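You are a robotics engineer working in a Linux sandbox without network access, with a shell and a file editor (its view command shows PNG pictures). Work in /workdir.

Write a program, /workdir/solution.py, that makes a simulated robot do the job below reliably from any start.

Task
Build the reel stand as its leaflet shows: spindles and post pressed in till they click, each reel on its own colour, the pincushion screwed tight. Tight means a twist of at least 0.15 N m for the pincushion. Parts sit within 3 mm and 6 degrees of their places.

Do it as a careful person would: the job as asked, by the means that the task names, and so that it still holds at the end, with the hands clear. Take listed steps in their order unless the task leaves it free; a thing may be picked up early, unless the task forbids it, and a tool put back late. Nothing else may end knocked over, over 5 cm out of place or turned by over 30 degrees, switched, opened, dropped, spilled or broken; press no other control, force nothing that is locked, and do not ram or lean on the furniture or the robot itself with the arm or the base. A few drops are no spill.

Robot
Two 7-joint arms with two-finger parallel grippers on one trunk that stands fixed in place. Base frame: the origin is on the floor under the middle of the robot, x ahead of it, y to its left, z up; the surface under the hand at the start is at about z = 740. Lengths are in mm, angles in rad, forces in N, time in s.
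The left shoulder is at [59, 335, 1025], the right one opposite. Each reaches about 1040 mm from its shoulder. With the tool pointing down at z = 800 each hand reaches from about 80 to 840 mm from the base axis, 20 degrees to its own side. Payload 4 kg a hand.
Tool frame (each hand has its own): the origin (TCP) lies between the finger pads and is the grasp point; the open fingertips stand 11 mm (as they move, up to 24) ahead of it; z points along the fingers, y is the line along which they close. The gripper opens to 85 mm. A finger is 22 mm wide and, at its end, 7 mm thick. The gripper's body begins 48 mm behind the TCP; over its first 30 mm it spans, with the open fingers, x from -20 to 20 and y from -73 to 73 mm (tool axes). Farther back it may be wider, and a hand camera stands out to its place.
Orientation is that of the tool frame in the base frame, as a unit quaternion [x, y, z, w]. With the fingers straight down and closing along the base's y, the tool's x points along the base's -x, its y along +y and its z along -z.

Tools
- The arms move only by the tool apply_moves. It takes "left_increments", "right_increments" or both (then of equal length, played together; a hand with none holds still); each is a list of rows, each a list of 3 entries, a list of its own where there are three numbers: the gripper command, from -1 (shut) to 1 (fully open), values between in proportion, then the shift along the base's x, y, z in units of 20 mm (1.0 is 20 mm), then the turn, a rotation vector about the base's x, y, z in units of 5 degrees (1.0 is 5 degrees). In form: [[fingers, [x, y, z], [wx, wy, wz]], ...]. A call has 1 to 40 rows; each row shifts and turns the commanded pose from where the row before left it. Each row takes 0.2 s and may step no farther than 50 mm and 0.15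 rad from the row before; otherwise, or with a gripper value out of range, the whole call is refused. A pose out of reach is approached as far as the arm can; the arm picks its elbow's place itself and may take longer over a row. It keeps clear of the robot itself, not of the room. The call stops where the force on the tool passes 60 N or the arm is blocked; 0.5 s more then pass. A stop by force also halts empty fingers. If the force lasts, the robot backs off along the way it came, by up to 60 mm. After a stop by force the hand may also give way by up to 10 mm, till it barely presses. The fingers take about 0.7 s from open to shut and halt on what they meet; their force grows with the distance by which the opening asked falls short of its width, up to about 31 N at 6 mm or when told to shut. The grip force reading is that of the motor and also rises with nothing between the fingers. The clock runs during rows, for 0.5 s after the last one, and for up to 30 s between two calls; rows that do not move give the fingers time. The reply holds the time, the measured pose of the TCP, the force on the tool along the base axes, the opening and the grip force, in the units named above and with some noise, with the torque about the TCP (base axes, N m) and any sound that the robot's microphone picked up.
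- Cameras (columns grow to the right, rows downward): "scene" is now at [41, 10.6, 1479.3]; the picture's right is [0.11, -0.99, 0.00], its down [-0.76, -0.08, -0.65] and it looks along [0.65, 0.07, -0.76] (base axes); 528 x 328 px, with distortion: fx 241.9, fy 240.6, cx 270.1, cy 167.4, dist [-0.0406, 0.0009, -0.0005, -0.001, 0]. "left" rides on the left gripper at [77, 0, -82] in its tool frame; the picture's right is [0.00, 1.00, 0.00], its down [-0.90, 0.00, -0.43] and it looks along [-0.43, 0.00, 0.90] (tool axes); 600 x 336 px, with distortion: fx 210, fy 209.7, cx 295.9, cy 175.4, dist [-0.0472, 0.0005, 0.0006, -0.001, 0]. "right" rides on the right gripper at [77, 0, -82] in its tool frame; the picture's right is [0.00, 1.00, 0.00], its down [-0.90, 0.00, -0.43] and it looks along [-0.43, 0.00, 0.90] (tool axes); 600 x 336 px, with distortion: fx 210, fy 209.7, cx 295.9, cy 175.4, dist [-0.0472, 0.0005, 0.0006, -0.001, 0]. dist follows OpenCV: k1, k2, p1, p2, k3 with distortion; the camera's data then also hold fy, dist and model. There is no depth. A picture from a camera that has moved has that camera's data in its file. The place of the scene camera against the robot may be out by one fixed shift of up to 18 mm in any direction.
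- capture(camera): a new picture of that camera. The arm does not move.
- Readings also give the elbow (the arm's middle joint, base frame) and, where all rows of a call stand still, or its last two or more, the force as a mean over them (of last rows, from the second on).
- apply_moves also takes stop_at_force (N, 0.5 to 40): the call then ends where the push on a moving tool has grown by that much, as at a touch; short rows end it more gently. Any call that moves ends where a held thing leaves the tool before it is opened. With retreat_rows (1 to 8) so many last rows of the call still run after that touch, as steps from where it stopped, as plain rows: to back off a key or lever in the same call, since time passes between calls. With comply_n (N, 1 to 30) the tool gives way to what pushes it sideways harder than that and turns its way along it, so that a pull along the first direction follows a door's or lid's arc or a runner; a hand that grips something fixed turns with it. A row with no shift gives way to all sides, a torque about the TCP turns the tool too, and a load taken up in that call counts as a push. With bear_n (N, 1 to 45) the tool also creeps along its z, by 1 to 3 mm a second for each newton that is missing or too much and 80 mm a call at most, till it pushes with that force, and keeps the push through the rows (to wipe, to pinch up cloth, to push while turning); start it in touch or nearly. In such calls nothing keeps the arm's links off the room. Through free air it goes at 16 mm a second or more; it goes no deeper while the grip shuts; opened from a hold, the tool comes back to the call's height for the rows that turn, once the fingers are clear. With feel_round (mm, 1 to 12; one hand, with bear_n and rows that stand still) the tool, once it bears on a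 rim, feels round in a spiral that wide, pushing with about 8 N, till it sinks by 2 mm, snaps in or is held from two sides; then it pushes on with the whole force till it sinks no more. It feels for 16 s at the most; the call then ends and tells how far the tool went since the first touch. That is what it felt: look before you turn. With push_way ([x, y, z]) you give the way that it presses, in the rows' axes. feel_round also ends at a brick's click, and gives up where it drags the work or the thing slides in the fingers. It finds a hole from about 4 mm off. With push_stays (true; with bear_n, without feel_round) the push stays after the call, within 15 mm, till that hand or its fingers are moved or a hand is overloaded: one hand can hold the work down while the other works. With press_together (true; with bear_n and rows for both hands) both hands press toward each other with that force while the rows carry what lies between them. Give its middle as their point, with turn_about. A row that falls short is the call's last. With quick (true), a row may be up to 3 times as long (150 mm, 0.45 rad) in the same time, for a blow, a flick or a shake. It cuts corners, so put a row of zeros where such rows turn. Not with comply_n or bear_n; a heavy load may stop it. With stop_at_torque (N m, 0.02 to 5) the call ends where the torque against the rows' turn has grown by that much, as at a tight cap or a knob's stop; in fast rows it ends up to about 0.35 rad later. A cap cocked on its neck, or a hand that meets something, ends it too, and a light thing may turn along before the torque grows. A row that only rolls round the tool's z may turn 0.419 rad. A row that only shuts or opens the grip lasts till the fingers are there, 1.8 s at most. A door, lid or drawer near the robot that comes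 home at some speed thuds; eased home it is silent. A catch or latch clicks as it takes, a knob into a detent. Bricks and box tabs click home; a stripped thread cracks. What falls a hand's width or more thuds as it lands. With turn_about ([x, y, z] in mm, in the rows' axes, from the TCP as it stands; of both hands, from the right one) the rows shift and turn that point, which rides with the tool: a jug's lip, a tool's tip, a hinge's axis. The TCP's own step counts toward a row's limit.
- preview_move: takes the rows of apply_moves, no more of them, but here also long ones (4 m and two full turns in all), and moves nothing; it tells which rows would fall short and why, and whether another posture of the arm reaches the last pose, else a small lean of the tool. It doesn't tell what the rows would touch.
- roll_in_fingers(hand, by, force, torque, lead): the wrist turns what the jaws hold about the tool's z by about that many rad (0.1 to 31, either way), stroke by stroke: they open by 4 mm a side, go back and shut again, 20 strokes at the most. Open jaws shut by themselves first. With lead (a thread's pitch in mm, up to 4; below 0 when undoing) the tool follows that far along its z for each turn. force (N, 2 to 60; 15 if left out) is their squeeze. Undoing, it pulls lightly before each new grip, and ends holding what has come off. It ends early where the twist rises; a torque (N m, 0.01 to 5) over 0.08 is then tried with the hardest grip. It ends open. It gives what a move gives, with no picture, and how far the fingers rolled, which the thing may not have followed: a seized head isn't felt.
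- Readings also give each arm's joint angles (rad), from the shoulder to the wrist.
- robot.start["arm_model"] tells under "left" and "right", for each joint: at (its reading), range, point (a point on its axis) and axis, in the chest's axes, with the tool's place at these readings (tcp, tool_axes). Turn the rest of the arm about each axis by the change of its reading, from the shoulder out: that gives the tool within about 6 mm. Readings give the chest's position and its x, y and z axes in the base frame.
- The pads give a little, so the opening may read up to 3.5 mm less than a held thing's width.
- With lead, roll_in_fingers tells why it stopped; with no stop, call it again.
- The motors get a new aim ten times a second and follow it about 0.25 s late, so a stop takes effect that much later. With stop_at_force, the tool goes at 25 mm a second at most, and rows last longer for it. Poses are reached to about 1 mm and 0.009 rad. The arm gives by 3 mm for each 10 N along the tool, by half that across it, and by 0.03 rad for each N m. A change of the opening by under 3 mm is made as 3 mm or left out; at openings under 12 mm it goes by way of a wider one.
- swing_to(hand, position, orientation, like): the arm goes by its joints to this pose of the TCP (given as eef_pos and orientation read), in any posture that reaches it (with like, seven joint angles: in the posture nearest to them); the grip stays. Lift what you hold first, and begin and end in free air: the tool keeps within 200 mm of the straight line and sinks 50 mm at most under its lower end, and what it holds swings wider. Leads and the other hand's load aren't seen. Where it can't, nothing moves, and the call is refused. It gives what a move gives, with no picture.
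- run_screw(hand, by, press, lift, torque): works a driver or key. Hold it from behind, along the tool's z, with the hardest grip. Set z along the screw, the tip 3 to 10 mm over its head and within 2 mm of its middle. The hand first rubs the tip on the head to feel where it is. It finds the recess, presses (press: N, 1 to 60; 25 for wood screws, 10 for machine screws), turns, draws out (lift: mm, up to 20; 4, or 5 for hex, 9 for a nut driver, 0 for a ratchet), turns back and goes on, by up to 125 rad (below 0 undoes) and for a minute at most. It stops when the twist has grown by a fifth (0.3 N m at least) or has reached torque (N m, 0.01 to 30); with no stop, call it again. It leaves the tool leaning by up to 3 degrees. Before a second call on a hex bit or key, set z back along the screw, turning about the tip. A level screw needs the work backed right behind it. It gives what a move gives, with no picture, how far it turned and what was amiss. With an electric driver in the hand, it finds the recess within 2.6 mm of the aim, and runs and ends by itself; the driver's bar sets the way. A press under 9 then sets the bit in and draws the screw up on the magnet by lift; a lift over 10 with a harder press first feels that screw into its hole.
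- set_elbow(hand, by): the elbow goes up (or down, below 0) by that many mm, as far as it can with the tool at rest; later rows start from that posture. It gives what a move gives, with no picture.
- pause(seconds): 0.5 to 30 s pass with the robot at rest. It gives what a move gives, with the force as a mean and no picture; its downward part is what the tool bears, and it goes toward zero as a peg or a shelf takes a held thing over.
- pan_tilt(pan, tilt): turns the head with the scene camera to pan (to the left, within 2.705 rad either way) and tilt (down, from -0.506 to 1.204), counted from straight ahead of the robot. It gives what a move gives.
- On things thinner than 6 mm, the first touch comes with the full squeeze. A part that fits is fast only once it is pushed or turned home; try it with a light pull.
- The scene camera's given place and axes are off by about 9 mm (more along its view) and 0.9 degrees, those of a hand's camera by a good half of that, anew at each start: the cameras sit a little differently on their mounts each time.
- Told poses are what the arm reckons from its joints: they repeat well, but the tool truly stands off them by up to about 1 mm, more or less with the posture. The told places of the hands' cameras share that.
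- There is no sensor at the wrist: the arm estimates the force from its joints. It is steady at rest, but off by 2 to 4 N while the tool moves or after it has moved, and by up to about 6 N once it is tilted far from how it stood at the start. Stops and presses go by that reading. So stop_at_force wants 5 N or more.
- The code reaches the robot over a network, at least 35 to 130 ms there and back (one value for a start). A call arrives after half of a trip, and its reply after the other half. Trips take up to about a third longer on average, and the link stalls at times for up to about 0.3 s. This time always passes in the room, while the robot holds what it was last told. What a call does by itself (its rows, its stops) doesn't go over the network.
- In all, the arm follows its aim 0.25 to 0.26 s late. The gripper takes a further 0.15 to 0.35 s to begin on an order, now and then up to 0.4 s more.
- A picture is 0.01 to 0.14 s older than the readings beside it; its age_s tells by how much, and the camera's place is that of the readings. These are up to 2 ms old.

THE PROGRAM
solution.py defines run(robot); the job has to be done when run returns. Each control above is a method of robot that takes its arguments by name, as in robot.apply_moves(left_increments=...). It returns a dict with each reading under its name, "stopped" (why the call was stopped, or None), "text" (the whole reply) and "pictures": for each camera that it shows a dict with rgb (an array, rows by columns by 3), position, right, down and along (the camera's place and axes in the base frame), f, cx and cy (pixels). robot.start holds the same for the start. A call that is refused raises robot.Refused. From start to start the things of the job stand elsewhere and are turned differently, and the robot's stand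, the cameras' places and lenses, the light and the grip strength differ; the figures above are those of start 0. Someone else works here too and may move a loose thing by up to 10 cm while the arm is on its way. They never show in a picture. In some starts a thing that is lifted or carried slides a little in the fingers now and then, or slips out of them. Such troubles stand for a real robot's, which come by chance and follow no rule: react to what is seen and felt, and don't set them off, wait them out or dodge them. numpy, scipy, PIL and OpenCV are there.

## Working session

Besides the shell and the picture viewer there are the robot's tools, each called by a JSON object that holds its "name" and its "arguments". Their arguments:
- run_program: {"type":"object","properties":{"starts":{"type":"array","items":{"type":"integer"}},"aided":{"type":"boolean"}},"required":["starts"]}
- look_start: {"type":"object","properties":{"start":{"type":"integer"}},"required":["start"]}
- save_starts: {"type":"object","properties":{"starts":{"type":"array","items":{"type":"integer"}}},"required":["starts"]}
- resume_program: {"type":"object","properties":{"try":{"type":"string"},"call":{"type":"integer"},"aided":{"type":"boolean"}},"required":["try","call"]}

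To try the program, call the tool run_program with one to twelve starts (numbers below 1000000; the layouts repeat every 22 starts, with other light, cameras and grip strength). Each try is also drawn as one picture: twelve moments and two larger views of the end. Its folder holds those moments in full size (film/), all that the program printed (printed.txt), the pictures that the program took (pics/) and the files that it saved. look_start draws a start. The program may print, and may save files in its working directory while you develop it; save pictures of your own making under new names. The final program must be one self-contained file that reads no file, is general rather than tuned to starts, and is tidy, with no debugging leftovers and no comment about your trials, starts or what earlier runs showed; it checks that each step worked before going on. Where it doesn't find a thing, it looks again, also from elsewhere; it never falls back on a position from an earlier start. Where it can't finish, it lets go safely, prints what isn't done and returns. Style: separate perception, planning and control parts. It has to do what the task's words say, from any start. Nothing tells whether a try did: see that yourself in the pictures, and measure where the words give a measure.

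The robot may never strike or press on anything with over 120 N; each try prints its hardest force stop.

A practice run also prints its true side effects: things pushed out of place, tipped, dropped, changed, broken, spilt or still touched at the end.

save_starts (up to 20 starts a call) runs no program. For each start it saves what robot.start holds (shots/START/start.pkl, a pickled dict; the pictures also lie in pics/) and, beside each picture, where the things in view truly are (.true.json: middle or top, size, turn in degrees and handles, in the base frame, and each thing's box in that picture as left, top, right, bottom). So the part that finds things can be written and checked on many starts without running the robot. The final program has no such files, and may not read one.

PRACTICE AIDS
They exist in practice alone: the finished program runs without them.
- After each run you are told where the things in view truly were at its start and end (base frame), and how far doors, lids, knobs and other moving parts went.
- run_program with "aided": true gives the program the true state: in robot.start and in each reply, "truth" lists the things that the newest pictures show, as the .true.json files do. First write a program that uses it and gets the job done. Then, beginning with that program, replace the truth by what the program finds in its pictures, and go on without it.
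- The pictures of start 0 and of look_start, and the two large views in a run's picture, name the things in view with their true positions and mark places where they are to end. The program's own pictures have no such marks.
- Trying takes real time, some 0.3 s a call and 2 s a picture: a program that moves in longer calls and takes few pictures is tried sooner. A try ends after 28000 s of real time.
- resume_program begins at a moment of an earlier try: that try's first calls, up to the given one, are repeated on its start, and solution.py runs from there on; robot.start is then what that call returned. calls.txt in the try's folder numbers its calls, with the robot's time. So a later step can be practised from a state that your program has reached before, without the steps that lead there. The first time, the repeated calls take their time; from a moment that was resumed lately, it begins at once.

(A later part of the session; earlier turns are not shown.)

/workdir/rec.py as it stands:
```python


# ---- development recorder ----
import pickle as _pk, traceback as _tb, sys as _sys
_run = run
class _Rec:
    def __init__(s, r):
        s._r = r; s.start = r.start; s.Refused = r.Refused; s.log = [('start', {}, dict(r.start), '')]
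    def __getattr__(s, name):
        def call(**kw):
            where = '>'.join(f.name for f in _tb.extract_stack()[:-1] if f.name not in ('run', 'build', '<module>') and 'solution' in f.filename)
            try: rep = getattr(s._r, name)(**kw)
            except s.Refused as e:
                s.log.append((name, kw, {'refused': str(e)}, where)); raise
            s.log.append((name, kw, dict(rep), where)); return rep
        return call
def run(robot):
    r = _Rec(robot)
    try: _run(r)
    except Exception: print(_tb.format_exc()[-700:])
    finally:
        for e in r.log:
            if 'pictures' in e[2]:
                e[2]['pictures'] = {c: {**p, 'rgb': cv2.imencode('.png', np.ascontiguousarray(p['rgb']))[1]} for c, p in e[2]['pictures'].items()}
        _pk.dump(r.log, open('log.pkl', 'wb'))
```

```bash
cd /workdir && cat build.sh && wc -l src/* && cat src/a_model.py src/b_view.py
```

```text
#!/bin/bash
cd /workdir; cat src/[a-z]_*.py > solution.py; [ "$1" = final ] || cat rec.py >> solution.py; python -c "import solution" && wc -l solution.py
  186 src/a_model.py
  228 src/b_view.py
  134 src/c_find.py
  213 src/d_parts.py
  137 src/e_plan.py
  106 src/f_arm.py
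  352 src/g_job.py
 1356 total
"""Builds the reel stand: spindles, reels, post, bobbin disc, bobbins, pincushion.

Lengths are in mm and angles in degrees unless a name says otherwise. The file has four parts:
the shapes of things and hands, perception, planning and control.
"""
from copy import copy
from dataclasses import dataclass, field, replace
from functools import cache, cached_property, partial
from itertools import product

import cv2
import numpy as np
from scipy import ndimage
from scipy.optimize import least_squares, linear_sum_assignment
from scipy.spatial.transform import Rotation

# ======================================================================================
# Shapes
# ======================================================================================

UP = np.array([0.0, 0.0, 1.0])
TABLE_Z = 740.0
BASE_TOP = 22.0
TENON_TOP = 37.0
HOLE_FLOOR = 8.5
HOLE_CIRCLE = 78.0
PIN_CIRCLE = 38.0
RACK_TOP = 26.0
RACK_FLOOR = 6.0
RACK_PITCH = 40.0
SPINDLE_LENGTH = 75.0
REEL_HEIGHT = 46.0
POST_SHOULDER = 95.0
POST_NECK = 115.0
POST_HEIGHT = 129.0
DISC_PLATE = 8.0
DISC_HEIGHT = 23.5
BOBBIN_HEIGHT = 11.5
CUSHION_RIM = 26.0
CUSHION_HEIGHT = 41.0


def heading(angle):
    """Level unit vector(s) at that angle from the x axis."""
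    angle = np.radians(angle)
    return np.stack([np.cos(angle), np.sin(angle), np.zeros_like(angle)], -1)


def turn(angle):
    return Rotation.from_euler("z", angle, degrees=True)


def wrap(angle, period=360.0):
    return (angle + period / 2) % period - period / 2


@dataclass(frozen=True)
class Pose:
    pos: np.ndarray
    rot: Rotation = field(default_factory=Rotation.identity)

    def __call__(self, points):
        return np.asarray(points, float) @ self.rot.as_matrix().T + self.pos

    def __mul__(self, other):
        return Pose(self(other.pos), self.rot * other.rot)

    def inv(self):
        return Pose(-self.rot.inv().apply(self.pos), self.rot.inv())

    def shifted(self, by):
        return Pose(self.pos + by, self.rot)

    def turned(self, rot, about):
        return Pose(about + rot.apply(self.pos - about), rot * self.rot)

    @property
    def yaw(self):
        x_axis = self.rot.apply([1, 0, 0])
        return np.degrees(np.arctan2(x_axis[1], x_axis[0]))

    @property
    def tilt(self):
        return np.degrees(np.arccos(np.clip(self.rot.apply(UP)[2], -1, 1)))


def upright(pos, yaw=0.0):
    return Pose(np.array(pos, float), turn(yaw))


@dataclass(frozen=True)
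class Solid:
    """An upright cylinder (one half width) or box (two) in a thing's own frame."""
    half: tuple
    low: float
    high: float
    at: tuple = (0.0, 0.0)

    def distance(self, points):
        flat = np.abs(points[..., :2] - self.at)
        if len(self.half) == 1:
            flat = np.linalg.norm(flat, axis=-1, keepdims=True)
        height = np.maximum(self.low - points[..., 2:], points[..., 2:] - self.high)
        out = np.concatenate([flat - self.half, height], -1)
        return np.linalg.norm(np.maximum(out, 0), axis=-1) + np.minimum(out.max(-1), 0)


PINS = PIN_CIRCLE * heading(np.arange(4) * 90.0)
HOLES = HOLE_CIRCLE * heading(np.arange(6) * 60.0)
SOLIDS = {
    "base": [Solid((105,), 0, BASE_TOP), Solid((8, 8), BASE_TOP, TENON_TOP)],
    "rack": [Solid((122, 20), 0, RACK_TOP)],
    "spindle": [Solid((4,), 2, SPINDLE_LENGTH - 2), Solid((2,), 0, SPINDLE_LENGTH)],
    "reel": [Solid((18,), 0, REEL_HEIGHT)],
    "post": [Solid((14, 14), 0, POST_SHOULDER), Solid((8, 8), POST_SHOULDER, POST_NECK - 1.5),
             Solid((3.8,), POST_NECK - 1.5, POST_HEIGHT)],
    "disc": [Solid((52,), 0, DISC_PLATE), Solid((14, 14), DISC_PLATE, DISC_HEIGHT)]
            + [Solid((2.5,), DISC_PLATE, DISC_HEIGHT, tuple(pin[:2])) for pin in PINS],
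    "bobbin": [Solid((10.5,), 0, BOBBIN_HEIGHT)],
    "cushion": [Solid((22,), 0, CUSHION_RIM), Solid((18,), CUSHION_RIM, 34),
                Solid((12,), 34, CUSHION_HEIGHT)],
}


@dataclass(eq=False)
class Thing:
    """A part; the origin of its pose is the middle of its foot. A reel knows its ring's number."""
    kind: str
    pose: Pose
    ring: int = -1

    def distance(self, points):
        local = self.pose.inv()(points)
        return np.min([solid.distance(local) for solid in SOLIDS[self.kind]], 0)

    @property
    def height(self):
        return max(solid.high for solid in SOLIDS[self.kind])

    @property
    def radius(self):
        return np.linalg.norm(SOLIDS[self.kind][0].half)

    @property
    def top(self):
        return self.pose(self.height * UP)


PAD_MIDDLE = np.array([0.0, 0.0, 5.5])
CAMERA_PLACE = np.array([77.0, 0.0, -82.0])
CAMERA_AXIS = np.array([-0.43, 0.0, 0.9])


def finger_advance(opening):
    """How far the fingers stand ahead of their fully open place."""
    return min(13.3, np.sqrt(57.15 ** 2 - (opening / 2 - 4.9) ** 2) - 43.05)


def block(front, back, steps):
    """Points filling a block between two faces (half width in x, least y, most y, z)."""
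    u, v, w = np.meshgrid(np.linspace(-1, 1, steps[0]), np.linspace(0, 1, steps[1]),
                          np.linspace(0, 1, steps[2]))
    half, y0, y1, z = (np.outer(1 - w.ravel(), front) + np.outer(w.ravel(), back)).T
    return np.stack([u.ravel() * half, y0 + v.ravel() * (y1 - y0), z], -1)


def finger_blocks(opening):
    """The links of both fingers as clouds of points in the tool frame."""
    y, z = opening / 2, finger_advance(opening)
    links = [block((11, y, y + 7.5, z + 11), (11, y, y + 7.5, z - 27), (5, 2, 7)),
             block((8, y + 7, y + 13, z + 1), (8, y + 7, y + 15, z - 22), (3, 2, 4)),
             block((14, y + 1, y + 16, z - 26), (14, y + 1, y + 32, z - 42), (4, 4, 3)),
             block((20, y + 1, y + 14, z - 30), (20, 7, 22, -80), (5, 3, 7)),
             block((14, y + 14, y + 32, z - 36), (14, 48, 72, -85), (4, 3, 6))]
    return [link * [1, side, 1] for link in links for side in (1, -1)]


@cache
def hand_points(opening):
    """Fingers, palm, wrist and camera as one cloud of points in the tool frame."""
    palm = block((20, -40, 40, -50), (38, -45, 45, -90), (5, 7, 4))
    wrist = block((42, -42, 42, -90), (45, -45, 45, -200), (5, 5, 6))
    camera = block((18, -25, 25, -72), (18, -25, 25, -110), (3, 4, 3)) + [80, 0, 0]
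    return np.vstack(finger_blocks(opening) + [palm, wrist, camera])


# ======================================================================================
# Perception: pictures, edges and the fitting of outlines
# ======================================================================================

WOOD = np.array([0.75, 0.57, 0.34])
CHANNELS = {
    "any": lambda rgb: rgb,
    "light": lambda rgb: rgb.mean(-1, keepdims=True),
    "dark": lambda rgb: -rgb.mean(-1, keepdims=True),
    "blue": lambda rgb: rgb[..., 2:],
    "brass": lambda rgb: -rgb[..., 2:],
    "green": lambda rgb: rgb[..., 1:2],
    "vivid": lambda rgb: np.ptp(rgb, axis=-1, keepdims=True),
    "dull": lambda rgb: -np.ptp(rgb, axis=-1, keepdims=True),
    "pink": lambda rgb: (rgb[..., :1] + rgb[..., 2:]) / 2 - rgb[..., 1:2],
}


class View:
    """A hand camera's picture with the pose of the tool that carried it."""

    def __init__(self, picture, tool, opening, mount):
        self.tool, self.opening = tool, opening
        axes = np.array([picture["right"], picture["down"], picture["along"]], float).T
        self.told = Pose(np.array(picture["position"], float), Rotation.from_matrix(axes))
        self.focal = np.array([picture["f"], picture.get("fy", picture["f"])])
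        self.centre = np.array([picture["cx"], picture["cy"]])
        self.dist = np.array(picture.get("dist", np.zeros(5)), float)
        self.rgb = cv2.GaussianBlur(np.asarray(picture["rgb"], np.float32) / 255, (0, 0), 0.6)
        self.set_mount(mount)
        self.balance()

    def set_mount(self, mount):
        """Corrects the camera's told pose by a shift and a turn in its own axes."""
        self.camera = self.told * Pose(mount[:3], Rotation.from_rotvec(mount[3:]))
        self.axes = self.camera.rot.as_matrix()
        self.__dict__.pop("free", None)

    @cached_property
    def free(self):
        """1 where the picture isn't covered by the hand, else 0."""
        free = np.pad(np.ones(np.subtract(self.rgb.shape[:2], 4), np.float32), 2)
        for link in finger_blocks(self.opening) + [block((0, -40, 40, -60), (35, -40, 40, -66), (3, 9, 2))]:
            hull = cv2.convexHull(self.project(self.tool(link)).round().astype(np.int32))
            cv2.fillConvexPoly(free, hull, 0)
        return free

    def balance(self):
        """Takes out exposure and colour cast by the wood of the table."""
        pixels = self.project(plane(np.arange(520, 840, 5), np.arange(-450, 450, 5), TABLE_Z))
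        rgb = self.sample(pixels)[self.sample(pixels, self.free) > 0.5] + 1e-3
        green, blue = rgb[:, 1] / rgb[:, 0], rgb[:, 2] / rgb[:, 0]
        wood = rgb[(abs(green - 0.76) < 0.14) & (abs(blue - 0.45) < 0.17) & (rgb[:, 0] > 0.35)]
        if len(wood) > 100:
            self.rgb *= (WOOD / np.median(wood, 0)).astype(np.float32)

    def project(self, points):
        local = (points - self.camera.pos) @ self.axes
        depth = np.maximum(local[..., 2], 1)
        x, y = local[..., 0] / depth, local[..., 1] / depth
        r2 = np.minimum(x * x + y * y, 5)
        k1, k2, p1, p2, k3 = self.dist
        gain = 1 + r2 * (k1 + r2 * (k2 + r2 * k3))
        bent = np.stack([x * gain + 2 * p1 * x * y + p2 * (r2 + 2 * x * x),
                         y * gain + 2 * p2 * x * y + p1 * (r2 + 2 * y * y)], -1)
        return bent * self.focal + self.centre

    def sample(self, pixels, image=None):
        image = self.rgb if image is None else image
        pixels = np.clip(pixels, -9, 9999).astype(np.float32)
        grid = pixels if pixels.ndim == 3 else pixels.reshape(-1, 1, 2)
        values = cv2.remap(image, grid, None, cv2.INTER_LINEAR)
        return values.reshape(pixels.shape[:-1] + image.shape[2:])

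    def shows(self, points, things=()):
        """Which of the points are in the picture and behind neither a finger nor a thing."""
        seen = self.sample(self.project(points), self.free) > 0.9
        sight = self.camera.pos - points
        sight /= np.linalg.norm(sight, axis=-1, keepdims=True)
        rays = points[:, None] + sight[:, None] * (1.5 * 1.22 ** np.arange(25))[:, None]
        for thing in things:
            if np.linalg.norm(rays[..., :2] - thing.pose.pos[:2], axis=-1).min() < thing.radius:
                seen &= thing.distance(rays).min(1) > -0.15
        return seen


def plane(xs, ys, z):
    return np.stack(np.broadcast_arrays(xs[:, None], ys[None, :], z), -1).astype(float)


@dataclass
class Edge:
    """Points along an outline. Seen from above, the channel is higher to the left of it."""
    points: np.ndarray
    tangents: np.ndarray
    channel: str = "any"
    reach: float = np.inf


def circle(radius, z, channel="any", at=(0, 0, 0), count=36):
    angles = np.arange(count) * 360.0 / count
    points = np.add(at, radius * heading(angles) + z * UP)
    return Edge(points, heading(angles + 90), channel, radius)


def line(start, end, channel="any", count=8):
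    start, span = np.array(start, float), np.subtract(end, start)
    points = start + np.linspace(0.12, 0.88, count)[:, None] * span
    return Edge(points, np.tile(span / np.linalg.norm(span), (count, 1)), channel)


def corners(half, z):
    return np.array([[1, -1, 0], [1, 1, 0], [-1, 1, 0], [-1, -1, 0]]) * half + z * UP


def square(half, z, channel="any", count=8):
    ends = corners(half, z)
    return [line(ends[k - 1], ends[k], channel, count) for k in range(4)]


def uprights(half, low, high, count=10):
    return [line(a, b, count=count) for a, b in zip(corners(half, low), corners(half, high))]


def in_sight(view, edges, pose, things):
    """The stretches of the edges that the view shows."""
    seen = view.shows(pose(np.vstack([edge.points for edge in edges])), things)
    parts = np.split(seen, np.cumsum([len(edge.points) for edge in edges])[:-1])
    return [replace(edge, points=edge.points[part], tangents=edge.tangents[part])
            for edge, part in zip(edges, parts) if part.any()]


def normals(view, points, tangents):
    """Pixels of the points and the directions, in the picture, to the right of the edge."""
    pixels = view.project(points)
    along = view.project(points + 0.1 * tangents) - pixels
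    along /= np.linalg.norm(along, axis=-1, keepdims=True) + 1e-9
    return pixels, np.stack([-along[..., 1], along[..., 0]], -1)


def contrast(view, pixels, across, channel):
    """The step in the channel across an edge at these pixels."""
    step = CHANNELS[channel](view.sample(pixels - across)) \
        - CHANNELS[channel](view.sample(pixels + across))
    return np.linalg.norm(step, axis=-1) / np.sqrt(3) if channel == "any" else step[..., 0]


def trace(view, edges, pose, reach):
    """Finds each edge point in the picture, up to reach mm across the edge."""
    found = []
    for edge in edges:
        points = pose(edge.points)
        pixels, across = normals(view, points, pose.rot.apply(edge.tangents))
        scale = view.focal[0] / np.linalg.norm(points.mean(0) - view.camera.pos)
        span = max(1.5, min(reach, edge.reach) * scale)
        steps = np.arange(-np.ceil(2 * span), np.ceil(2 * span) + 1) / 2
        probes = pixels[:, None] + across[:, None] * steps[:, None]
        strength = contrast(view, probes, across[:, None], edge.channel)
        left, mid, right = strength[:, :-2], strength[:, 1:-1], strength[:, 2:]
        peaks = np.where((mid >= left) & (mid > right), np.maximum(mid, 0), 0)
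        best = (peaks * np.exp(-0.7 * (steps[1:-1] / span) ** 2)).argmax(1)
        left, mid, right, peak = (a[np.arange(len(best)), best] for a in (left, mid, right, peaks))
        shift = 0.25 * (right - left) / np.maximum(2 * mid - left - right, 1e-6)
        offset = steps[1:-1][best] + np.clip(shift, -0.25, 0.25)
        found.append((edge.points, pixels + across * offset[:, None], across,
                      np.clip((peak - 0.012) / 0.06, 0, 1)))
    return [np.concatenate(column) for column in zip(*found)]


def play(shift=(0, 0, 0), swing=(0, 0, 0), axes=Rotation.identity()):
    """The ways a pose may be off: expected shifts and turns along and about the axes."""
    ways = np.kron(np.eye(2), axes.as_matrix().T) * np.r_[shift, np.radians(swing)][:, None]
    return ways[ways.any(1)]


def fit(views, edges, pose, ways, reach, things=(), kind=None, pivot=None):
    """Moves a pose till its edges lie on those in the views.

    Gives the pose and the share of the visible edge points that were met.
    """
    pivot = pose.pos if pivot is None else pivot

    def moved(x):
        twist = x @ ways
        return pose.turned(Rotation.from_rotvec(twist[3:]), pivot).shifted(twist[:3])

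    def misses(x, traces):
        now = moved(x)
        return np.concatenate([((view.project(now(points)) - pixels) * across).sum(1)
                               for view, (points, pixels, across, _) in traces])

    x = np.zeros(len(ways))
    for span, spread in ((reach, 2.0), (reach / 2, 1.0), (reach / 4, 0.6), (0, 0.5)):
        now = moved(x)
        hiding = list(things) + ([Thing(kind, now)] if kind else [])
        seen = [(view, in_sight(view, edges, now, hiding)) for view in views]
        traces = [(view, trace(view, part, now, span)) for view, part in seen if part]
        if sum(len(found[0]) for _, found in traces) < 8:
            return pose, 0.0
        strength = np.concatenate([found[3] for _, found in traces])
        for _ in range(5):
            miss = misses(x, traces)
            slope = np.stack([misses(x + 1e-3 * e, traces) - miss for e in np.eye(len(x))], 1) * 1e3
            weight = strength / (1 + (miss / spread) ** 2) / spread ** 2
            x = x - np.linalg.solve(slope.T * weight @ slope + np.eye(len(x)),
                                    slope.T * weight @ miss + x)
    return moved(x), float(np.mean(strength * (abs(misses(x, traces)) < 1)))


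def edge_scores(views, edges, pose, shifts, things=(), kind=None):
    """How well the edges meet the views for each of many shifts of the pose."""
    total, count = np.zeros(len(shifts)), 0
    hiding = list(things) + ([Thing(kind, pose)] if kind else [])
    for view in views:
        for edge in in_sight(view, edges, pose, hiding):
            points = pose(edge.points) + shifts[:, None]
            pixels, across = normals(view, points, pose.rot.apply(edge.tangents))
            total += np.clip(contrast(view, pixels, across, edge.channel), -0.1, 0.1).sum(1)
            count += len(edge.points)
    return 10 * total / max(count, 8)


def around(reach, step=1.0):
    """Level shifts on a grid."""
    steps = np.arange(-reach, reach + step / 2, step)
    return plane(steps, steps, 0).reshape(-1, 3)
```

```bash
cd /workdir && cat src/c_find.py src/d_parts.py
```

```text
# ======================================================================================
# Perception: the base and the cameras' mounts
# ======================================================================================

RING = [circle(21.3, BASE_TOP, "vivid", count=32)]


class Chart:
    """A level grid over the table on which views are laid out and compared."""

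    def __init__(self, step):
        self.step = step
        self.xs, self.ys = np.arange(440, 900, step), np.arange(-640, 640, step)

    def lay(self, view, height, image):
        """An image as it falls on a level above the table, and where it is valid."""
        pixels = view.project(plane(self.xs, self.ys, TABLE_Z + height))
        return view.sample(pixels, image), view.sample(pixels, view.free)

    def ring_mean(self, values, valid, inner, outer):
        """The mean over a ring round each cell, and the share of the ring that is valid."""
        steps = np.arange(-np.ceil(outer / self.step), np.ceil(outer / self.step) + 1)
        radius = np.hypot(*np.meshgrid(steps, steps)) * self.step
        kernel = ((radius >= inner) & (radius <= outer)).astype(np.float32)
        share, total = (cv2.filter2D(a, -1, kernel / kernel.sum(), borderType=cv2.BORDER_CONSTANT)
                        for a in (valid, values * valid))
        return total / np.maximum(share, 0.05), share

    def standing_out(self, views, height, measure, inside, outside, cap):
        """By how much a measure of colour is higher in one ring than in another, over all views."""
        total = weight = 0
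        for view in views:
            laid = self.lay(view, height, measure(view.rgb))
            (first, share), (second, rest) = (self.ring_mean(*laid, *r) for r in (inside, outside))
            away = np.hypot(self.xs[:, None] - view.camera.pos[0], self.ys - view.camera.pos[1])
            trust = (share > 0.75) * (rest > 0.4) / (1 + (away / 250) ** 4)
            total, weight = total + trust * np.clip(first - second, -cap, cap) / cap, weight + trust
        return total / (weight + 0.05)

    def peaks(self, score, least, apart):
        """Places and scores of the highest cells, the best first."""
        score, found = score.copy(), []
        while score.max() > least and len(found) < 24:
            i, j = np.unravel_index(score.argmax(), score.shape)
            found.append((np.array([self.xs[i], self.ys[j], TABLE_Z]), float(score[i, j])))
            score[np.hypot(self.xs[:, None] - self.xs[i], self.ys - self.ys[j]) < apart] = -np.inf
        return found

    def pattern(self, score, points, yaws, least):
        """The pose at which a set of points collects the highest mean score, or None."""
        pose = None
        for yaw in yaws:
            steps = (turn(yaw).apply(points)[:, :2] / self.step).round().astype(int)
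            mean = np.mean([np.roll(score, -step, (0, 1)) for step in steps], 0)
            for place, least in self.peaks(mean, least, np.inf):
                pose = upright(place, yaw)
        return pose


def vividness(rgb):
    return np.ptp(rgb, axis=-1)


def spot_base(views):
    """A rough pose of the base by its six vivid rings, or None."""
    chart = Chart(3.0)
    rings = chart.standing_out(views, BASE_TOP, vividness, (8, 18), (24, 29), 0.2)
    return chart.pattern(rings, HOLES, range(0, 60, 3), 0.42)


def ring_pixels(view, base):
    """The middles of the rings that the view shows whole, by their number."""
    found = {}
    for k, place in enumerate(base(HOLES)):
        if view.shows(place + RING[0].points).mean() > 0.8:
            pose, met = fit([view], RING, upright(place), play((9, 9, 9)), 12)
            if met > 0.75:
                found[k] = view.project(pose(BASE_TOP * UP))
    return found


def finger_edges():
    """The outlines of the open fingers' pads and grey strips, in the tool frame."""
    lines = [((11, 43.75, 6), (11, 43.75, -25), "light", 12),
             ((11, 49, -25), (11, 49, -2), "light", 10),
             ((11, 49, 8), (11, 43.75, 8), "blue", 5),
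             ((9, 42.35, 10.1), (-7, 42.35, 10.1), "dark", 8),
             ((-10.55, 42.35, 4), (-10.55, 42.35, -22), "dark", 10)]
    mirror = np.array([1, -1, 1])
    return [line(a, b, channel, count) for a, b, channel, count in lines] \
        + [line(b * mirror, a * mirror, channel, count) for a, b, channel, count in lines]


def finger_pixels(views):
    """Where the open pads lie in the picture, as pairs of a tool point and its pixel."""
    view = copy(views[0])
    view.rgb = np.median([each.rgb for each in views], 0)
    view.free = np.ones_like(view.free)
    shifts = view.tool.rot.apply(around(6, 0.5)[:, [2, 0, 1]])
    start = view.tool.shifted(shifts[edge_scores([view], finger_edges(), view.tool, shifts).argmax()])
    pose, met = fit([view], finger_edges(), start, play((3, 3, 3), (0, 0, 0.3), view.tool.rot), 2.5)
    pads = np.array([[5.0, 44, -8], [5.0, -44, -8]])
    return list(zip(pads, view.project(pose(pads)))) if met > 0.7 else []


def calibrate(views, base):
    """Sets the mount of a camera's views by the base's rings and by its own fingers.

    Gives the mount, the base's pose and the remaining error in pixels.
    """
    rings = [(view, ring_pixels(view, base)) for view in views]
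    rings = [(view, found) for view, found in rings if len(found) >= 3]
    if len(rings) < 3:
        return np.zeros(6), base, np.inf

    def misses(x, fingers):
        for view in views:
            view.set_mount(x[:6])
        middles = upright(x[6:9], x[9])(HOLES + BASE_TOP * UP)
        slack = x[10:].reshape(-1, 3)
        seen = [view.project(middles[k] + off) - pixel
                for (view, found), off in zip(rings, slack) for k, pixel in found.items()]
        seen += [views[0].project(views[0].tool(point)) - pixel for point, pixel in fingers]
        return np.r_[np.ravel(seen) / 0.15, x[:3] / 6, x[3:6] / 0.015, slack.ravel() / 0.7,
                     (x[8] - TABLE_Z) / 3]

    x = np.r_[np.zeros(6), base.pos, base.yaw, np.zeros(3 * len(rings))]
    x = least_squares(misses, x, x_scale="jac", args=([],)).x
    x = least_squares(misses, x, x_scale="jac", loss="soft_l1", f_scale=3,
                      args=(finger_pixels(views),)).x
    error = 0.15 * np.median(abs(misses(x, [])[:2 * sum(len(found) for _, found in rings)]))
    return x[:6], upright(x[6:9], x[9]), error


# ======================================================================================
# Perception: the parts
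# ======================================================================================

RACK_HOLES = np.outer(np.arange(6) - 2.5, [RACK_PITCH, 0, 0])
RACK_RIM = corners(1, RACK_TOP) * [122, 20, 1]
OUTLINES = {
    "base": [circle(21.3, BASE_TOP, "vivid", hole, 24) for hole in HOLES]
            + [circle(105, BASE_TOP, "dull", count=90)],
    "rack": [line(RACK_RIM[k - 1], RACK_RIM[k], "blue", 8 if k % 2 else 30) for k in range(4)],
    "spindle": [circle(2.1, SPINDLE_LENGTH, "green", count=16)],
    "reel": [circle(18, REEL_HEIGHT), circle(5, REEL_HEIGHT, "dark", count=24)],
    "post": square(14, POST_SHOULDER) + square(8, POST_NECK - 1.5, count=5) + square(14, 0)
            + uprights(14, 0, POST_SHOULDER) + uprights(8, POST_SHOULDER, POST_NECK, 3)
            + [circle(3, POST_HEIGHT, count=12)],
    "disc": [circle(52, DISC_PLATE, count=48)] + square(8.5, DISC_HEIGHT, "dark", 5)
            + [circle(1.7, DISC_HEIGHT, "green", pin, 10) for pin in PINS],
    "bobbin": [circle(10.5, BOBBIN_HEIGHT), circle(3.2, BOBBIN_HEIGHT, "dark", count=18)],
    "cushion": [circle(22.4, CUSHION_RIM, "pink")],
}
FOOT_OUTLINES = {
    "spindle": [circle(4, 2, "brass", count=32)],
    "reel": [circle(18, 0)],
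    "cushion": [circle(22, 0)],
}
SYMMETRY = {"base": 60, "rack": 180, "post": 90, "disc": 90}
SURE = 0.45


def lightness(rgb):
    return rgb.mean(-1)


def blueness(rgb):
    return rgb[..., 2].copy()


def greyness(rgb):
    return rgb.min(-1) / (rgb.max(-1) + 0.05)


def pinkness(rgb):
    return np.minimum(rgb[..., 0] - rgb[..., 1], 2 * (rgb[..., 2] - rgb[..., 1]))


def nearest_views(views, point, count, things=()):
    """The views that show a point from closest by."""
    good = [view for view in views if view.shows(point + around(5, 5), things).mean() > 0.7]
    return sorted(good, key=lambda view: np.linalg.norm(view.camera.pos - point))[:count]


def settle(views, thing, reach, things=(), swing=0):
    """Fits a standing thing to the views, up to reach mm and swing degrees from its pose.

    Gives the pose and the share of the outline that was met.
    """
    edges, pose = OUTLINES[thing.kind], thing.pose
    others = [other for other in things if other is not thing]
    shifts, best = around(reach, 1.0 if reach < 7 or thing.kind == "spindle" else 1.5), -np.inf
    for angle in np.arange(-swing, swing + 1, 5.0) if thing.kind in SYMMETRY else [0.0]:
        tried = thing.pose.turned(turn(angle), thing.pose.pos)
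        scores = edge_scores(views, edges, tried, shifts, others, thing.kind)
        if scores.max() > best:
            best, pose = scores.max(), tried.shifted(shifts[scores.argmax()])
    ways = play((3, 3, 0), (0, 0, 4 if thing.kind in SYMMETRY else 0))
    return fit(views, edges, pose, ways, 2.5, others, thing.kind)


def spot(views, kind):
    """Places on the table that look like a thing of that kind, with scores."""
    chart = Chart(2.0)
    stands_out = partial(chart.standing_out, views)
    if kind == "reel":
        score = np.minimum(stands_out(REEL_HEIGHT, lightness, (7, 16), (0, 3.5), 0.3),
                           2 * stands_out(REEL_HEIGHT, blueness, (8, 16), (20, 26), 0.1))
    elif kind == "bobbin":
        score = np.minimum(stands_out(BOBBIN_HEIGHT, greyness, (4, 9), (14, 20), 0.3),
                           stands_out(BOBBIN_HEIGHT, lightness, (5, 9), (0, 2), 0.15))
    elif kind == "disc":
        score = np.minimum(stands_out(DISC_PLATE, vividness, (57, 66), (20, 48), 0.25),
                           stands_out(DISC_HEIGHT, lightness, (20, 48), (0, 7), 0.1))
    elif kind == "cushion":
        score = stands_out(CUSHION_RIM + 3, pinkness, (0, 20), (25, 32), 0.7)
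    else:
        sides = np.mean([stands_out(z, blueness, (22, 30), (0, 10), 0.1) for z in (20, 50, 80)], 0)
        score = np.minimum(sides + 0.25, stands_out(POST_HEIGHT - 4, greyness, (0, 3), (7, 13), 0.2))
    return chart.peaks(score, 0.4, 1.6 * Thing(kind, upright(UP)).radius)


def find_things(views, kind, count, table, known):
    """Up to count things of a kind that stand on the table, clear of the known ones."""
    found = []
    for place, score in spot(views, kind):
        thing = Thing(kind, upright(place))
        taken = any(other.distance(place + 8 * UP) < 0.6 * thing.radius for other in known)
        if table.bears(place) and not taken:
            near = nearest_views(views, thing.top, 3, known)
            thing.pose, met = settle(near, thing, 4, known, swing=45)
            if met > SURE:
                found.append((met * score, thing))
    return [thing for _, thing in sorted(found, key=lambda pair: -pair[0])[:count]]


def find_rack(views):
    """The block that holds the spindles, found by its row of holes, or None."""
    chart = Chart(2.0)
    holes = chart.standing_out(views, RACK_TOP, blueness, (8, 16), (0, 4), 0.25)
    pose = chart.pattern(holes, RACK_HOLES, range(-90, 90, 1), 0.45)
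    if pose is None:
        return None
    rack = Thing("rack", pose)
    rack.pose, met = settle(nearest_views(views, rack.top, 3), rack, 4)
    return rack if met > SURE else None


def settle_spindle(view, spindle, reach):
    """The pose of a spindle in the rack, leaning in its hole as its top shows, and the share met."""
    standing = Thing("spindle", upright(spindle.pose.pos))
    pose, met = settle([view], standing, reach)
    hole = standing.pose(10 * UP)
    axis = pose(SPINDLE_LENGTH * UP) - hole
    lean = Rotation.from_rotvec(np.cross(UP, axis / np.linalg.norm(axis)))
    return standing.pose.turned(lean, hole), met


def hue(rgb):
    red, green, blue = rgb
    return np.degrees(np.arctan2(np.sqrt(3) * (green - blue), 2 * red - green - blue))


def seen_hue(views, points, things):
    """The hue of the more vivid half of what the views show at these points."""
    rgb = np.vstack([view.sample(view.project(points))[view.shows(points, things)] for view in views])
    purity = 1 - greyness(rgb)
    return hue(np.median(rgb[purity >= np.median(purity)], 0)) if len(rgb) > 5 else np.nan


def ring_hues(views, base):
    return [seen_hue(views, hole + circle(14, BASE_TOP).points, []) for hole in base(HOLES)]


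def name_reels(views, reels, hues, things):
    """Gives each reel the number of the ring of its colour; hues maps free rings to their hue."""
    thread = np.vstack([circle(18, z).points for z in (14, 20, 26, 32)])
    own = np.array([seen_hue(views, reel.pose(thread), things) for reel in reels])
    apart = np.nan_to_num(wrap(own[:, None] - np.array(list(hues.values()))), nan=0.0)
    for reel, ring in zip(*linear_sum_assignment(apart ** 2)):
        reels[reel].ring = list(hues)[ring]


def align_with_tenon(views, base):
    """The base's pose, turned by whole ring steps so that its axes are those of the square tenon."""
    near = nearest_views(views, base(TENON_TOP * UP), 4)
    edges = square(7, TENON_TOP) + square(8, BASE_TOP)
    poses = [base.turned(turn(angle), base.pos) for angle in (0, 60, 120)]
    return max(poses, key=lambda pose: edge_scores(near, edges, pose, around(1), kind="base").max())


@dataclass
class Table:
    """The outline of the free table top, and how far ahead the cards at its back begin."""
    outline: np.ndarray
    back: float

    def bears(self, place):
        return cv2.pointPolygonTest(self.outline, (float(place[0]), float(place[1])), True) > 3

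    def gap_to_cards(self, points):
        return self.back + 0.2 * (points[..., 2] - TABLE_Z) - points[..., 0]


def find_table(views, base):
    chart = Chart(3.0)
    wood = paper = seen = 0
    for view in views:
        rgb, valid = chart.lay(view, 0, view.rgb)
        shares = rgb / (rgb[..., :1] + 1e-3)
        wood = wood + valid * (abs(shares - WOOD / WOOD[0]).max(-1) < 0.1)
        paper = paper + valid * (greyness(rgb) > 0.65)
        seen = seen + valid
    wood, paper = (ndimage.binary_opening(a > 0.5 * seen, np.ones((4, 4))) for a in (wood, paper))
    patches = ndimage.label(ndimage.binary_closing(wood, np.ones((3, 3))))[0]
    near = np.hypot(chart.xs[:, None] - base.pos[0], chart.ys - base.pos[1]) < 200
    rows, columns = np.nonzero(np.isin(patches, np.unique(patches[near & wood])) & wood)
    outline = cv2.convexHull(np.stack([chart.xs[rows], chart.ys[columns]], -1).astype(np.float32))
    cards = paper & (chart.xs[:, None] > base.pos[0] + 90) & (abs(chart.ys - base.pos[1]) < 330)
    back = chart.xs[cards.sum(1) > 15]
    return Table(outline, back.min() if len(back) else np.inf)


def fit_stand(view, base, mounted, things, reach):
    """The pose of the base by its own outline and those of the parts on it."""
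    edges = list(OUTLINES["base"])
    for part in mounted:
        local = base.pose.inv() * part.pose
        edges += [replace(edge, points=local(edge.points), tangents=local.rot.apply(edge.tangents))
                  for edge in OUTLINES[part.kind]]
    return fit([view], edges, base.pose, play((3, 3, 1), (0, 0, 3)), reach, things)


def fit_held(view, kind, hold):
    """How a held thing sits in the fingers: its pose in the tool frame and the share met.

    It may have slid between the pads or swung about the line on which they close.
    """
    edges = OUTLINES[kind] + FOOT_OUTLINES.get(kind, [])
    pose, pivot = view.tool * hold, view.tool(PAD_MIDDLE)
    level = turn(view.tool.yaw)
    pose, met = fit([view], edges, pose, play((1.5, 0.5, 1.5), (0.5, 2, 0.3), level), 3,
                    kind=kind, pivot=pivot)
    return view.tool.inv() * pose, met
```

```bash
cd /workdir && cat src/e_plan.py src/f_arm.py
```

```text
# ======================================================================================
# Planning
# ======================================================================================

PITCHES = (15, 20, 25, 30, 35, 40, 45)


@dataclass(frozen=True)
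class Grip:
    """How a kind of thing is taken: width, room for each finger and the best lean of the hand.

    The thing's axis crosses the pads at depth along the tool, and their lowest corner stays
    at one of the heights above the thing's foot.
    """
    width: float
    room: float
    pitch: float
    depth: float
    heights: tuple


GRIPS = {
    "spindle": Grip(8, 9, 25, 5.5, (26,)),
    "reel": Grip(36, 6, 22, 7, (12, 28)),
    "post": Grip(28, 9, 20, 5.5, (56,)),
    "disc": Grip(28, 5, 20, 22, (DISC_PLATE + 2,)),
    "bobbin": Grip(21, 5, 15, 22, (2,)),
    "cushion": Grip(44, 5, 20, 16, (5,)),
}


def hand_turn(yaw, pitch):
    """The hand leaning by pitch toward yaw, with its camera on the upper side."""
    return turn(yaw) * Rotation.from_euler("y", -pitch, degrees=True) * Rotation.from_quat([1, 0, 0, 0])


def nominal_hold(kind, pitch, height):
    """The pose in the tool frame of a thing that is gripped as planned."""
    rot = hand_turn(0, pitch)
    crossing = rot.apply([0, 0, GRIPS[kind].depth])
    corner = rot.apply([-11, 0, 24])
    return Pose(np.array([-crossing[0], 0, height - corner[2]]), rot).inv()


def centred_hold(tool, pose, pads):
    """The pose in the tool frame of a thing once the fingers have shut on it, pads mm up its axis."""
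    local = tool.inv() * pose
    axis = local.rot.apply(UP)
    rot = hand_turn(0, np.degrees(np.arctan2(axis[0], -axis[2]))).inv()
    return Pose(local(pads * UP) * [1, 0, 1] - rot.apply(pads * UP), rot)


@dataclass(frozen=True)
class Reach:
    """What an arm can reach, by the distance of its wrist from its shoulder."""
    shoulder: np.ndarray
    span: float
    hand: float

    def margin(self, tool):
        away = np.linalg.norm(tool([0, 0, -self.hand]) - self.shoulder)
        return min(self.span - 15 - away, away - 255)

    def bearing(self, place):
        return np.degrees(np.arctan2(place[1] - self.shoulder[1], place[0] - self.shoulder[0]))


def clearance(tool, opening, things, table):
    """The least gap between the hand and the things or the cards."""
    points = tool(hand_points(opening))
    near = [thing for thing in things if np.linalg.norm(thing.pose.pos[:2] - tool.pos[:2]) < 260]
    return min([table.gap_to_cards(points).min()] + [thing.distance(points).min() for thing in near])


def best_stance(reach, kind, pose, hold, things, table, lift, sweep=0):
    """The cost and yaw of the best way to stand over a thing at pose, holding it as hold.

    The hand has to reach lift mm higher too, and to turn by sweep either way.
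    """
    bearing = reach.bearing(pose.pos)
    if kind in SYMMETRY:
        offsets = wrap(pose.yaw - bearing + np.arange(4) * 90.0)
    else:
        offsets = np.arange(-100, 101, 10.0)
    opening = GRIPS[kind].width + 2 * GRIPS[kind].room
    best = np.inf, bearing
    for offset in sorted(offsets[abs(offsets) < 105], key=abs):
        cost = (offset / 45) ** 2
        if cost >= best[0]:
            break
        tools = [upright(pose.pos, bearing + offset + way) * hold.inv() for way in {-sweep, sweep}]
        margin = min(reach.margin(tool.shifted(up * UP)) for tool in tools for up in (0, lift))
        if margin > 0:
            gap = min(clearance(tool, opening, things, table) for tool in tools)
            cost += (max(0, 30 - margin) / 20) ** 2 + (max(0, 7 - gap) / 1.5) ** 2
            best = min(best, (cost, bearing + offset))
    return best


@dataclass(frozen=True)
class Transfer:
    """Which arm takes a thing, how it holds it, and the thing's yaw to the hand when taken."""
    cost: float
    side: str
    hold: Pose
    yaw: float


def plan_transfer(reaches, thing, seat, things, table, sweep):
    """The best way to bring a thing to its seat with one lean of the hand, or None."""
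    grip, others = GRIPS[thing.kind], [other for other in things if other is not thing]
    plans = []
    for (side, reach), pitch, height in product(reaches.items(), PITCHES, grip.heights):
        hold = nominal_hold(thing.kind, pitch, height)
        take, yaw = best_stance(reach, thing.kind, thing.pose, hold, others, table, 140)
        if np.isfinite(take):
            put, _ = best_stance(reach, thing.kind, seat, hold, others, table, 80, sweep)
            across = max(0, -thing.pose.pos[1] * np.sign(reach.shoulder[1])) / 60
            cost = take + put + across + ((pitch - grip.pitch) / 8) ** 2 + 2 * (height > grip.heights[0])
            plans.append(Transfer(cost, side, hold, yaw))
    return min((plan for plan in plans if np.isfinite(plan.cost)), key=lambda p: p.cost, default=None)


def safe_height(start, goal, hang, things):
    """The tool's height at which all that hangs from it passes over the things on the way."""
    way = np.linspace(start[:2], goal[:2], 12)
    tops = [thing.top[2] for thing in things
            if np.linalg.norm(way - thing.pose.pos[:2], axis=1).min() < thing.radius + 110]
    return max(tops + [TABLE_Z + 20]) + 16 + hang


def viewpoint(target, yaw, pitch, distance):
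    """The tool's pose at which its camera looks at a target from that far."""
    rot = hand_turn(yaw, pitch)
    return Pose(target - rot.apply(CAMERA_PLACE + distance * CAMERA_AXIS + [15, 0, 0]), rot)


# ======================================================================================
# Control: one arm
# ======================================================================================

POSTURE = [0.0, 0.5, 0.0, 1.8, 0.0, 0.45, 0.0]
TOUCH = 6.0


class Trouble(Exception):
    """A step didn't go as planned."""


class Arm:
    def __init__(self, robot, side):
        self.robot, self.side = robot, side
        self.sign = 1 if side == "left" else -1
        self.mount = np.zeros(6)
        self.fingers = 1.0
        self.held = None
        self.parked = False
        self.read(robot.start)
        model = robot.start["arm_model"][side]
        joints = np.array(model["point"], float)
        shoulder = robot.start["chest position"] + joints[1] @ np.array(robot.start["chest axes"])
        links = np.linalg.norm(np.diff([*joints[1:6:2], model["tcp"]], axis=0), axis=1)
        self.reach = Reach(shoulder, links[0] + links[1], links[2])

    def read(self, reply):
        self.pose = Pose(np.array(reply[f"{self.side}_eef_pos"], float),
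                         Rotation.from_quat(reply[f"{self.side}_orientation"]))
        self.opening = float(np.clip(reply[f"{self.side}_gripper_width"], 0, 85))
        self.force = np.array(reply[f"{self.side}_ft_force"], float)
        self.stopped = reply["stopped"]
        self.clicked = any(sound in reply["text"] for sound in ("snap", "click"))

    def look(self):
        picture = self.robot.capture(camera=self.side)["pictures"][self.side]
        return View(picture, self.pose, self.opening, self.mount)

    def follow(self, poses, **options):
        """Goes through the poses, one row each, and makes sure that a held thing came along."""
        rows = [[self.fingers, ((b.pos - a.pos) / 20).tolist(),
                 (np.degrees((b.rot * a.rot.inv()).as_rotvec()) / 5).tolist()]
                for a, b in zip([self.pose] + poses, poses)]
        clicked = False
        for first in range(0, len(rows), 40):
            self.read(self.robot.apply_moves(**{f"{self.side}_increments": rows[first:first + 40]},
                                             **options))
            clicked |= self.clicked
            if self.stopped:
                break
        self.clicked, self.parked = clicked, False
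        if self.held and not self.holds(self.held.kind):
            raise Trouble(f"the {self.held.kind} has left the fingers")

    def holds(self, kind):
        return abs(self.opening - GRIPS[kind].width) < 4

    def line_to(self, goal, pace):
        shift, swing = goal.pos - self.pose.pos, (goal.rot * self.pose.rot.inv()).as_rotvec()
        count = int(np.ceil(max(np.linalg.norm(shift) / pace, np.linalg.norm(swing) / 0.12, 1)))
        return [Pose(self.pose.pos + part * shift, Rotation.from_rotvec(part * swing) * self.pose.rot)
                for part in np.arange(1, count + 1) / count]

    def off(self, goal):
        """How far the tool is from a pose, counting a degree as a millimetre."""
        return max(np.linalg.norm(goal.pos - self.pose.pos),
                   np.degrees((goal.rot * self.pose.rot.inv()).magnitude()))

    def move(self, goal, pace=40.0, within=3.0):
        """Goes straight to a pose through free air."""
        for _ in range(3):
            if self.off(goal) < min(within, 1.0):
                break
            self.follow(self.line_to(goal, pace))
            if self.stopped:
                raise Trouble(f"the {self.side} arm was stopped: {self.stopped}")
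            if self.off(goal) < within:
                break
        if self.off(goal) > 3.0:
            raise Trouble(f"the {self.side} arm fell short by {self.off(goal):.0f} mm")

    def swing(self, goal):
        """Goes to a pose by the joints, which also gives the arm its usual posture."""
        self.read(self.robot.swing_to(hand=self.side, position=goal.pos.tolist(),
                                      orientation=goal.rot.as_quat().tolist(), like=POSTURE))
        self.parked = False

    def feel_to(self, goal, pace, force=TOUCH):
        """Goes straight toward a pose till the push grows by force; tells whether it did."""
        self.follow(self.line_to(goal, pace), stop_at_force=force)
        return bool(self.stopped)

    def rise(self, height, pace=30.0):
        """Goes straight up to that height, or as near to it as the arm reaches."""
        for up in np.arange(height - self.pose.pos[2], 1, -10):
            if self.reach.margin(self.pose.shifted(up * UP)) > -10:
                self.move(self.pose.shifted(up * UP), pace)
                break

    def set_opening(self, opening):
        self.held = None
        self.fingers = float(np.clip(opening / 42.5 - 1, -1, 1))
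        self.follow([self.pose])
```

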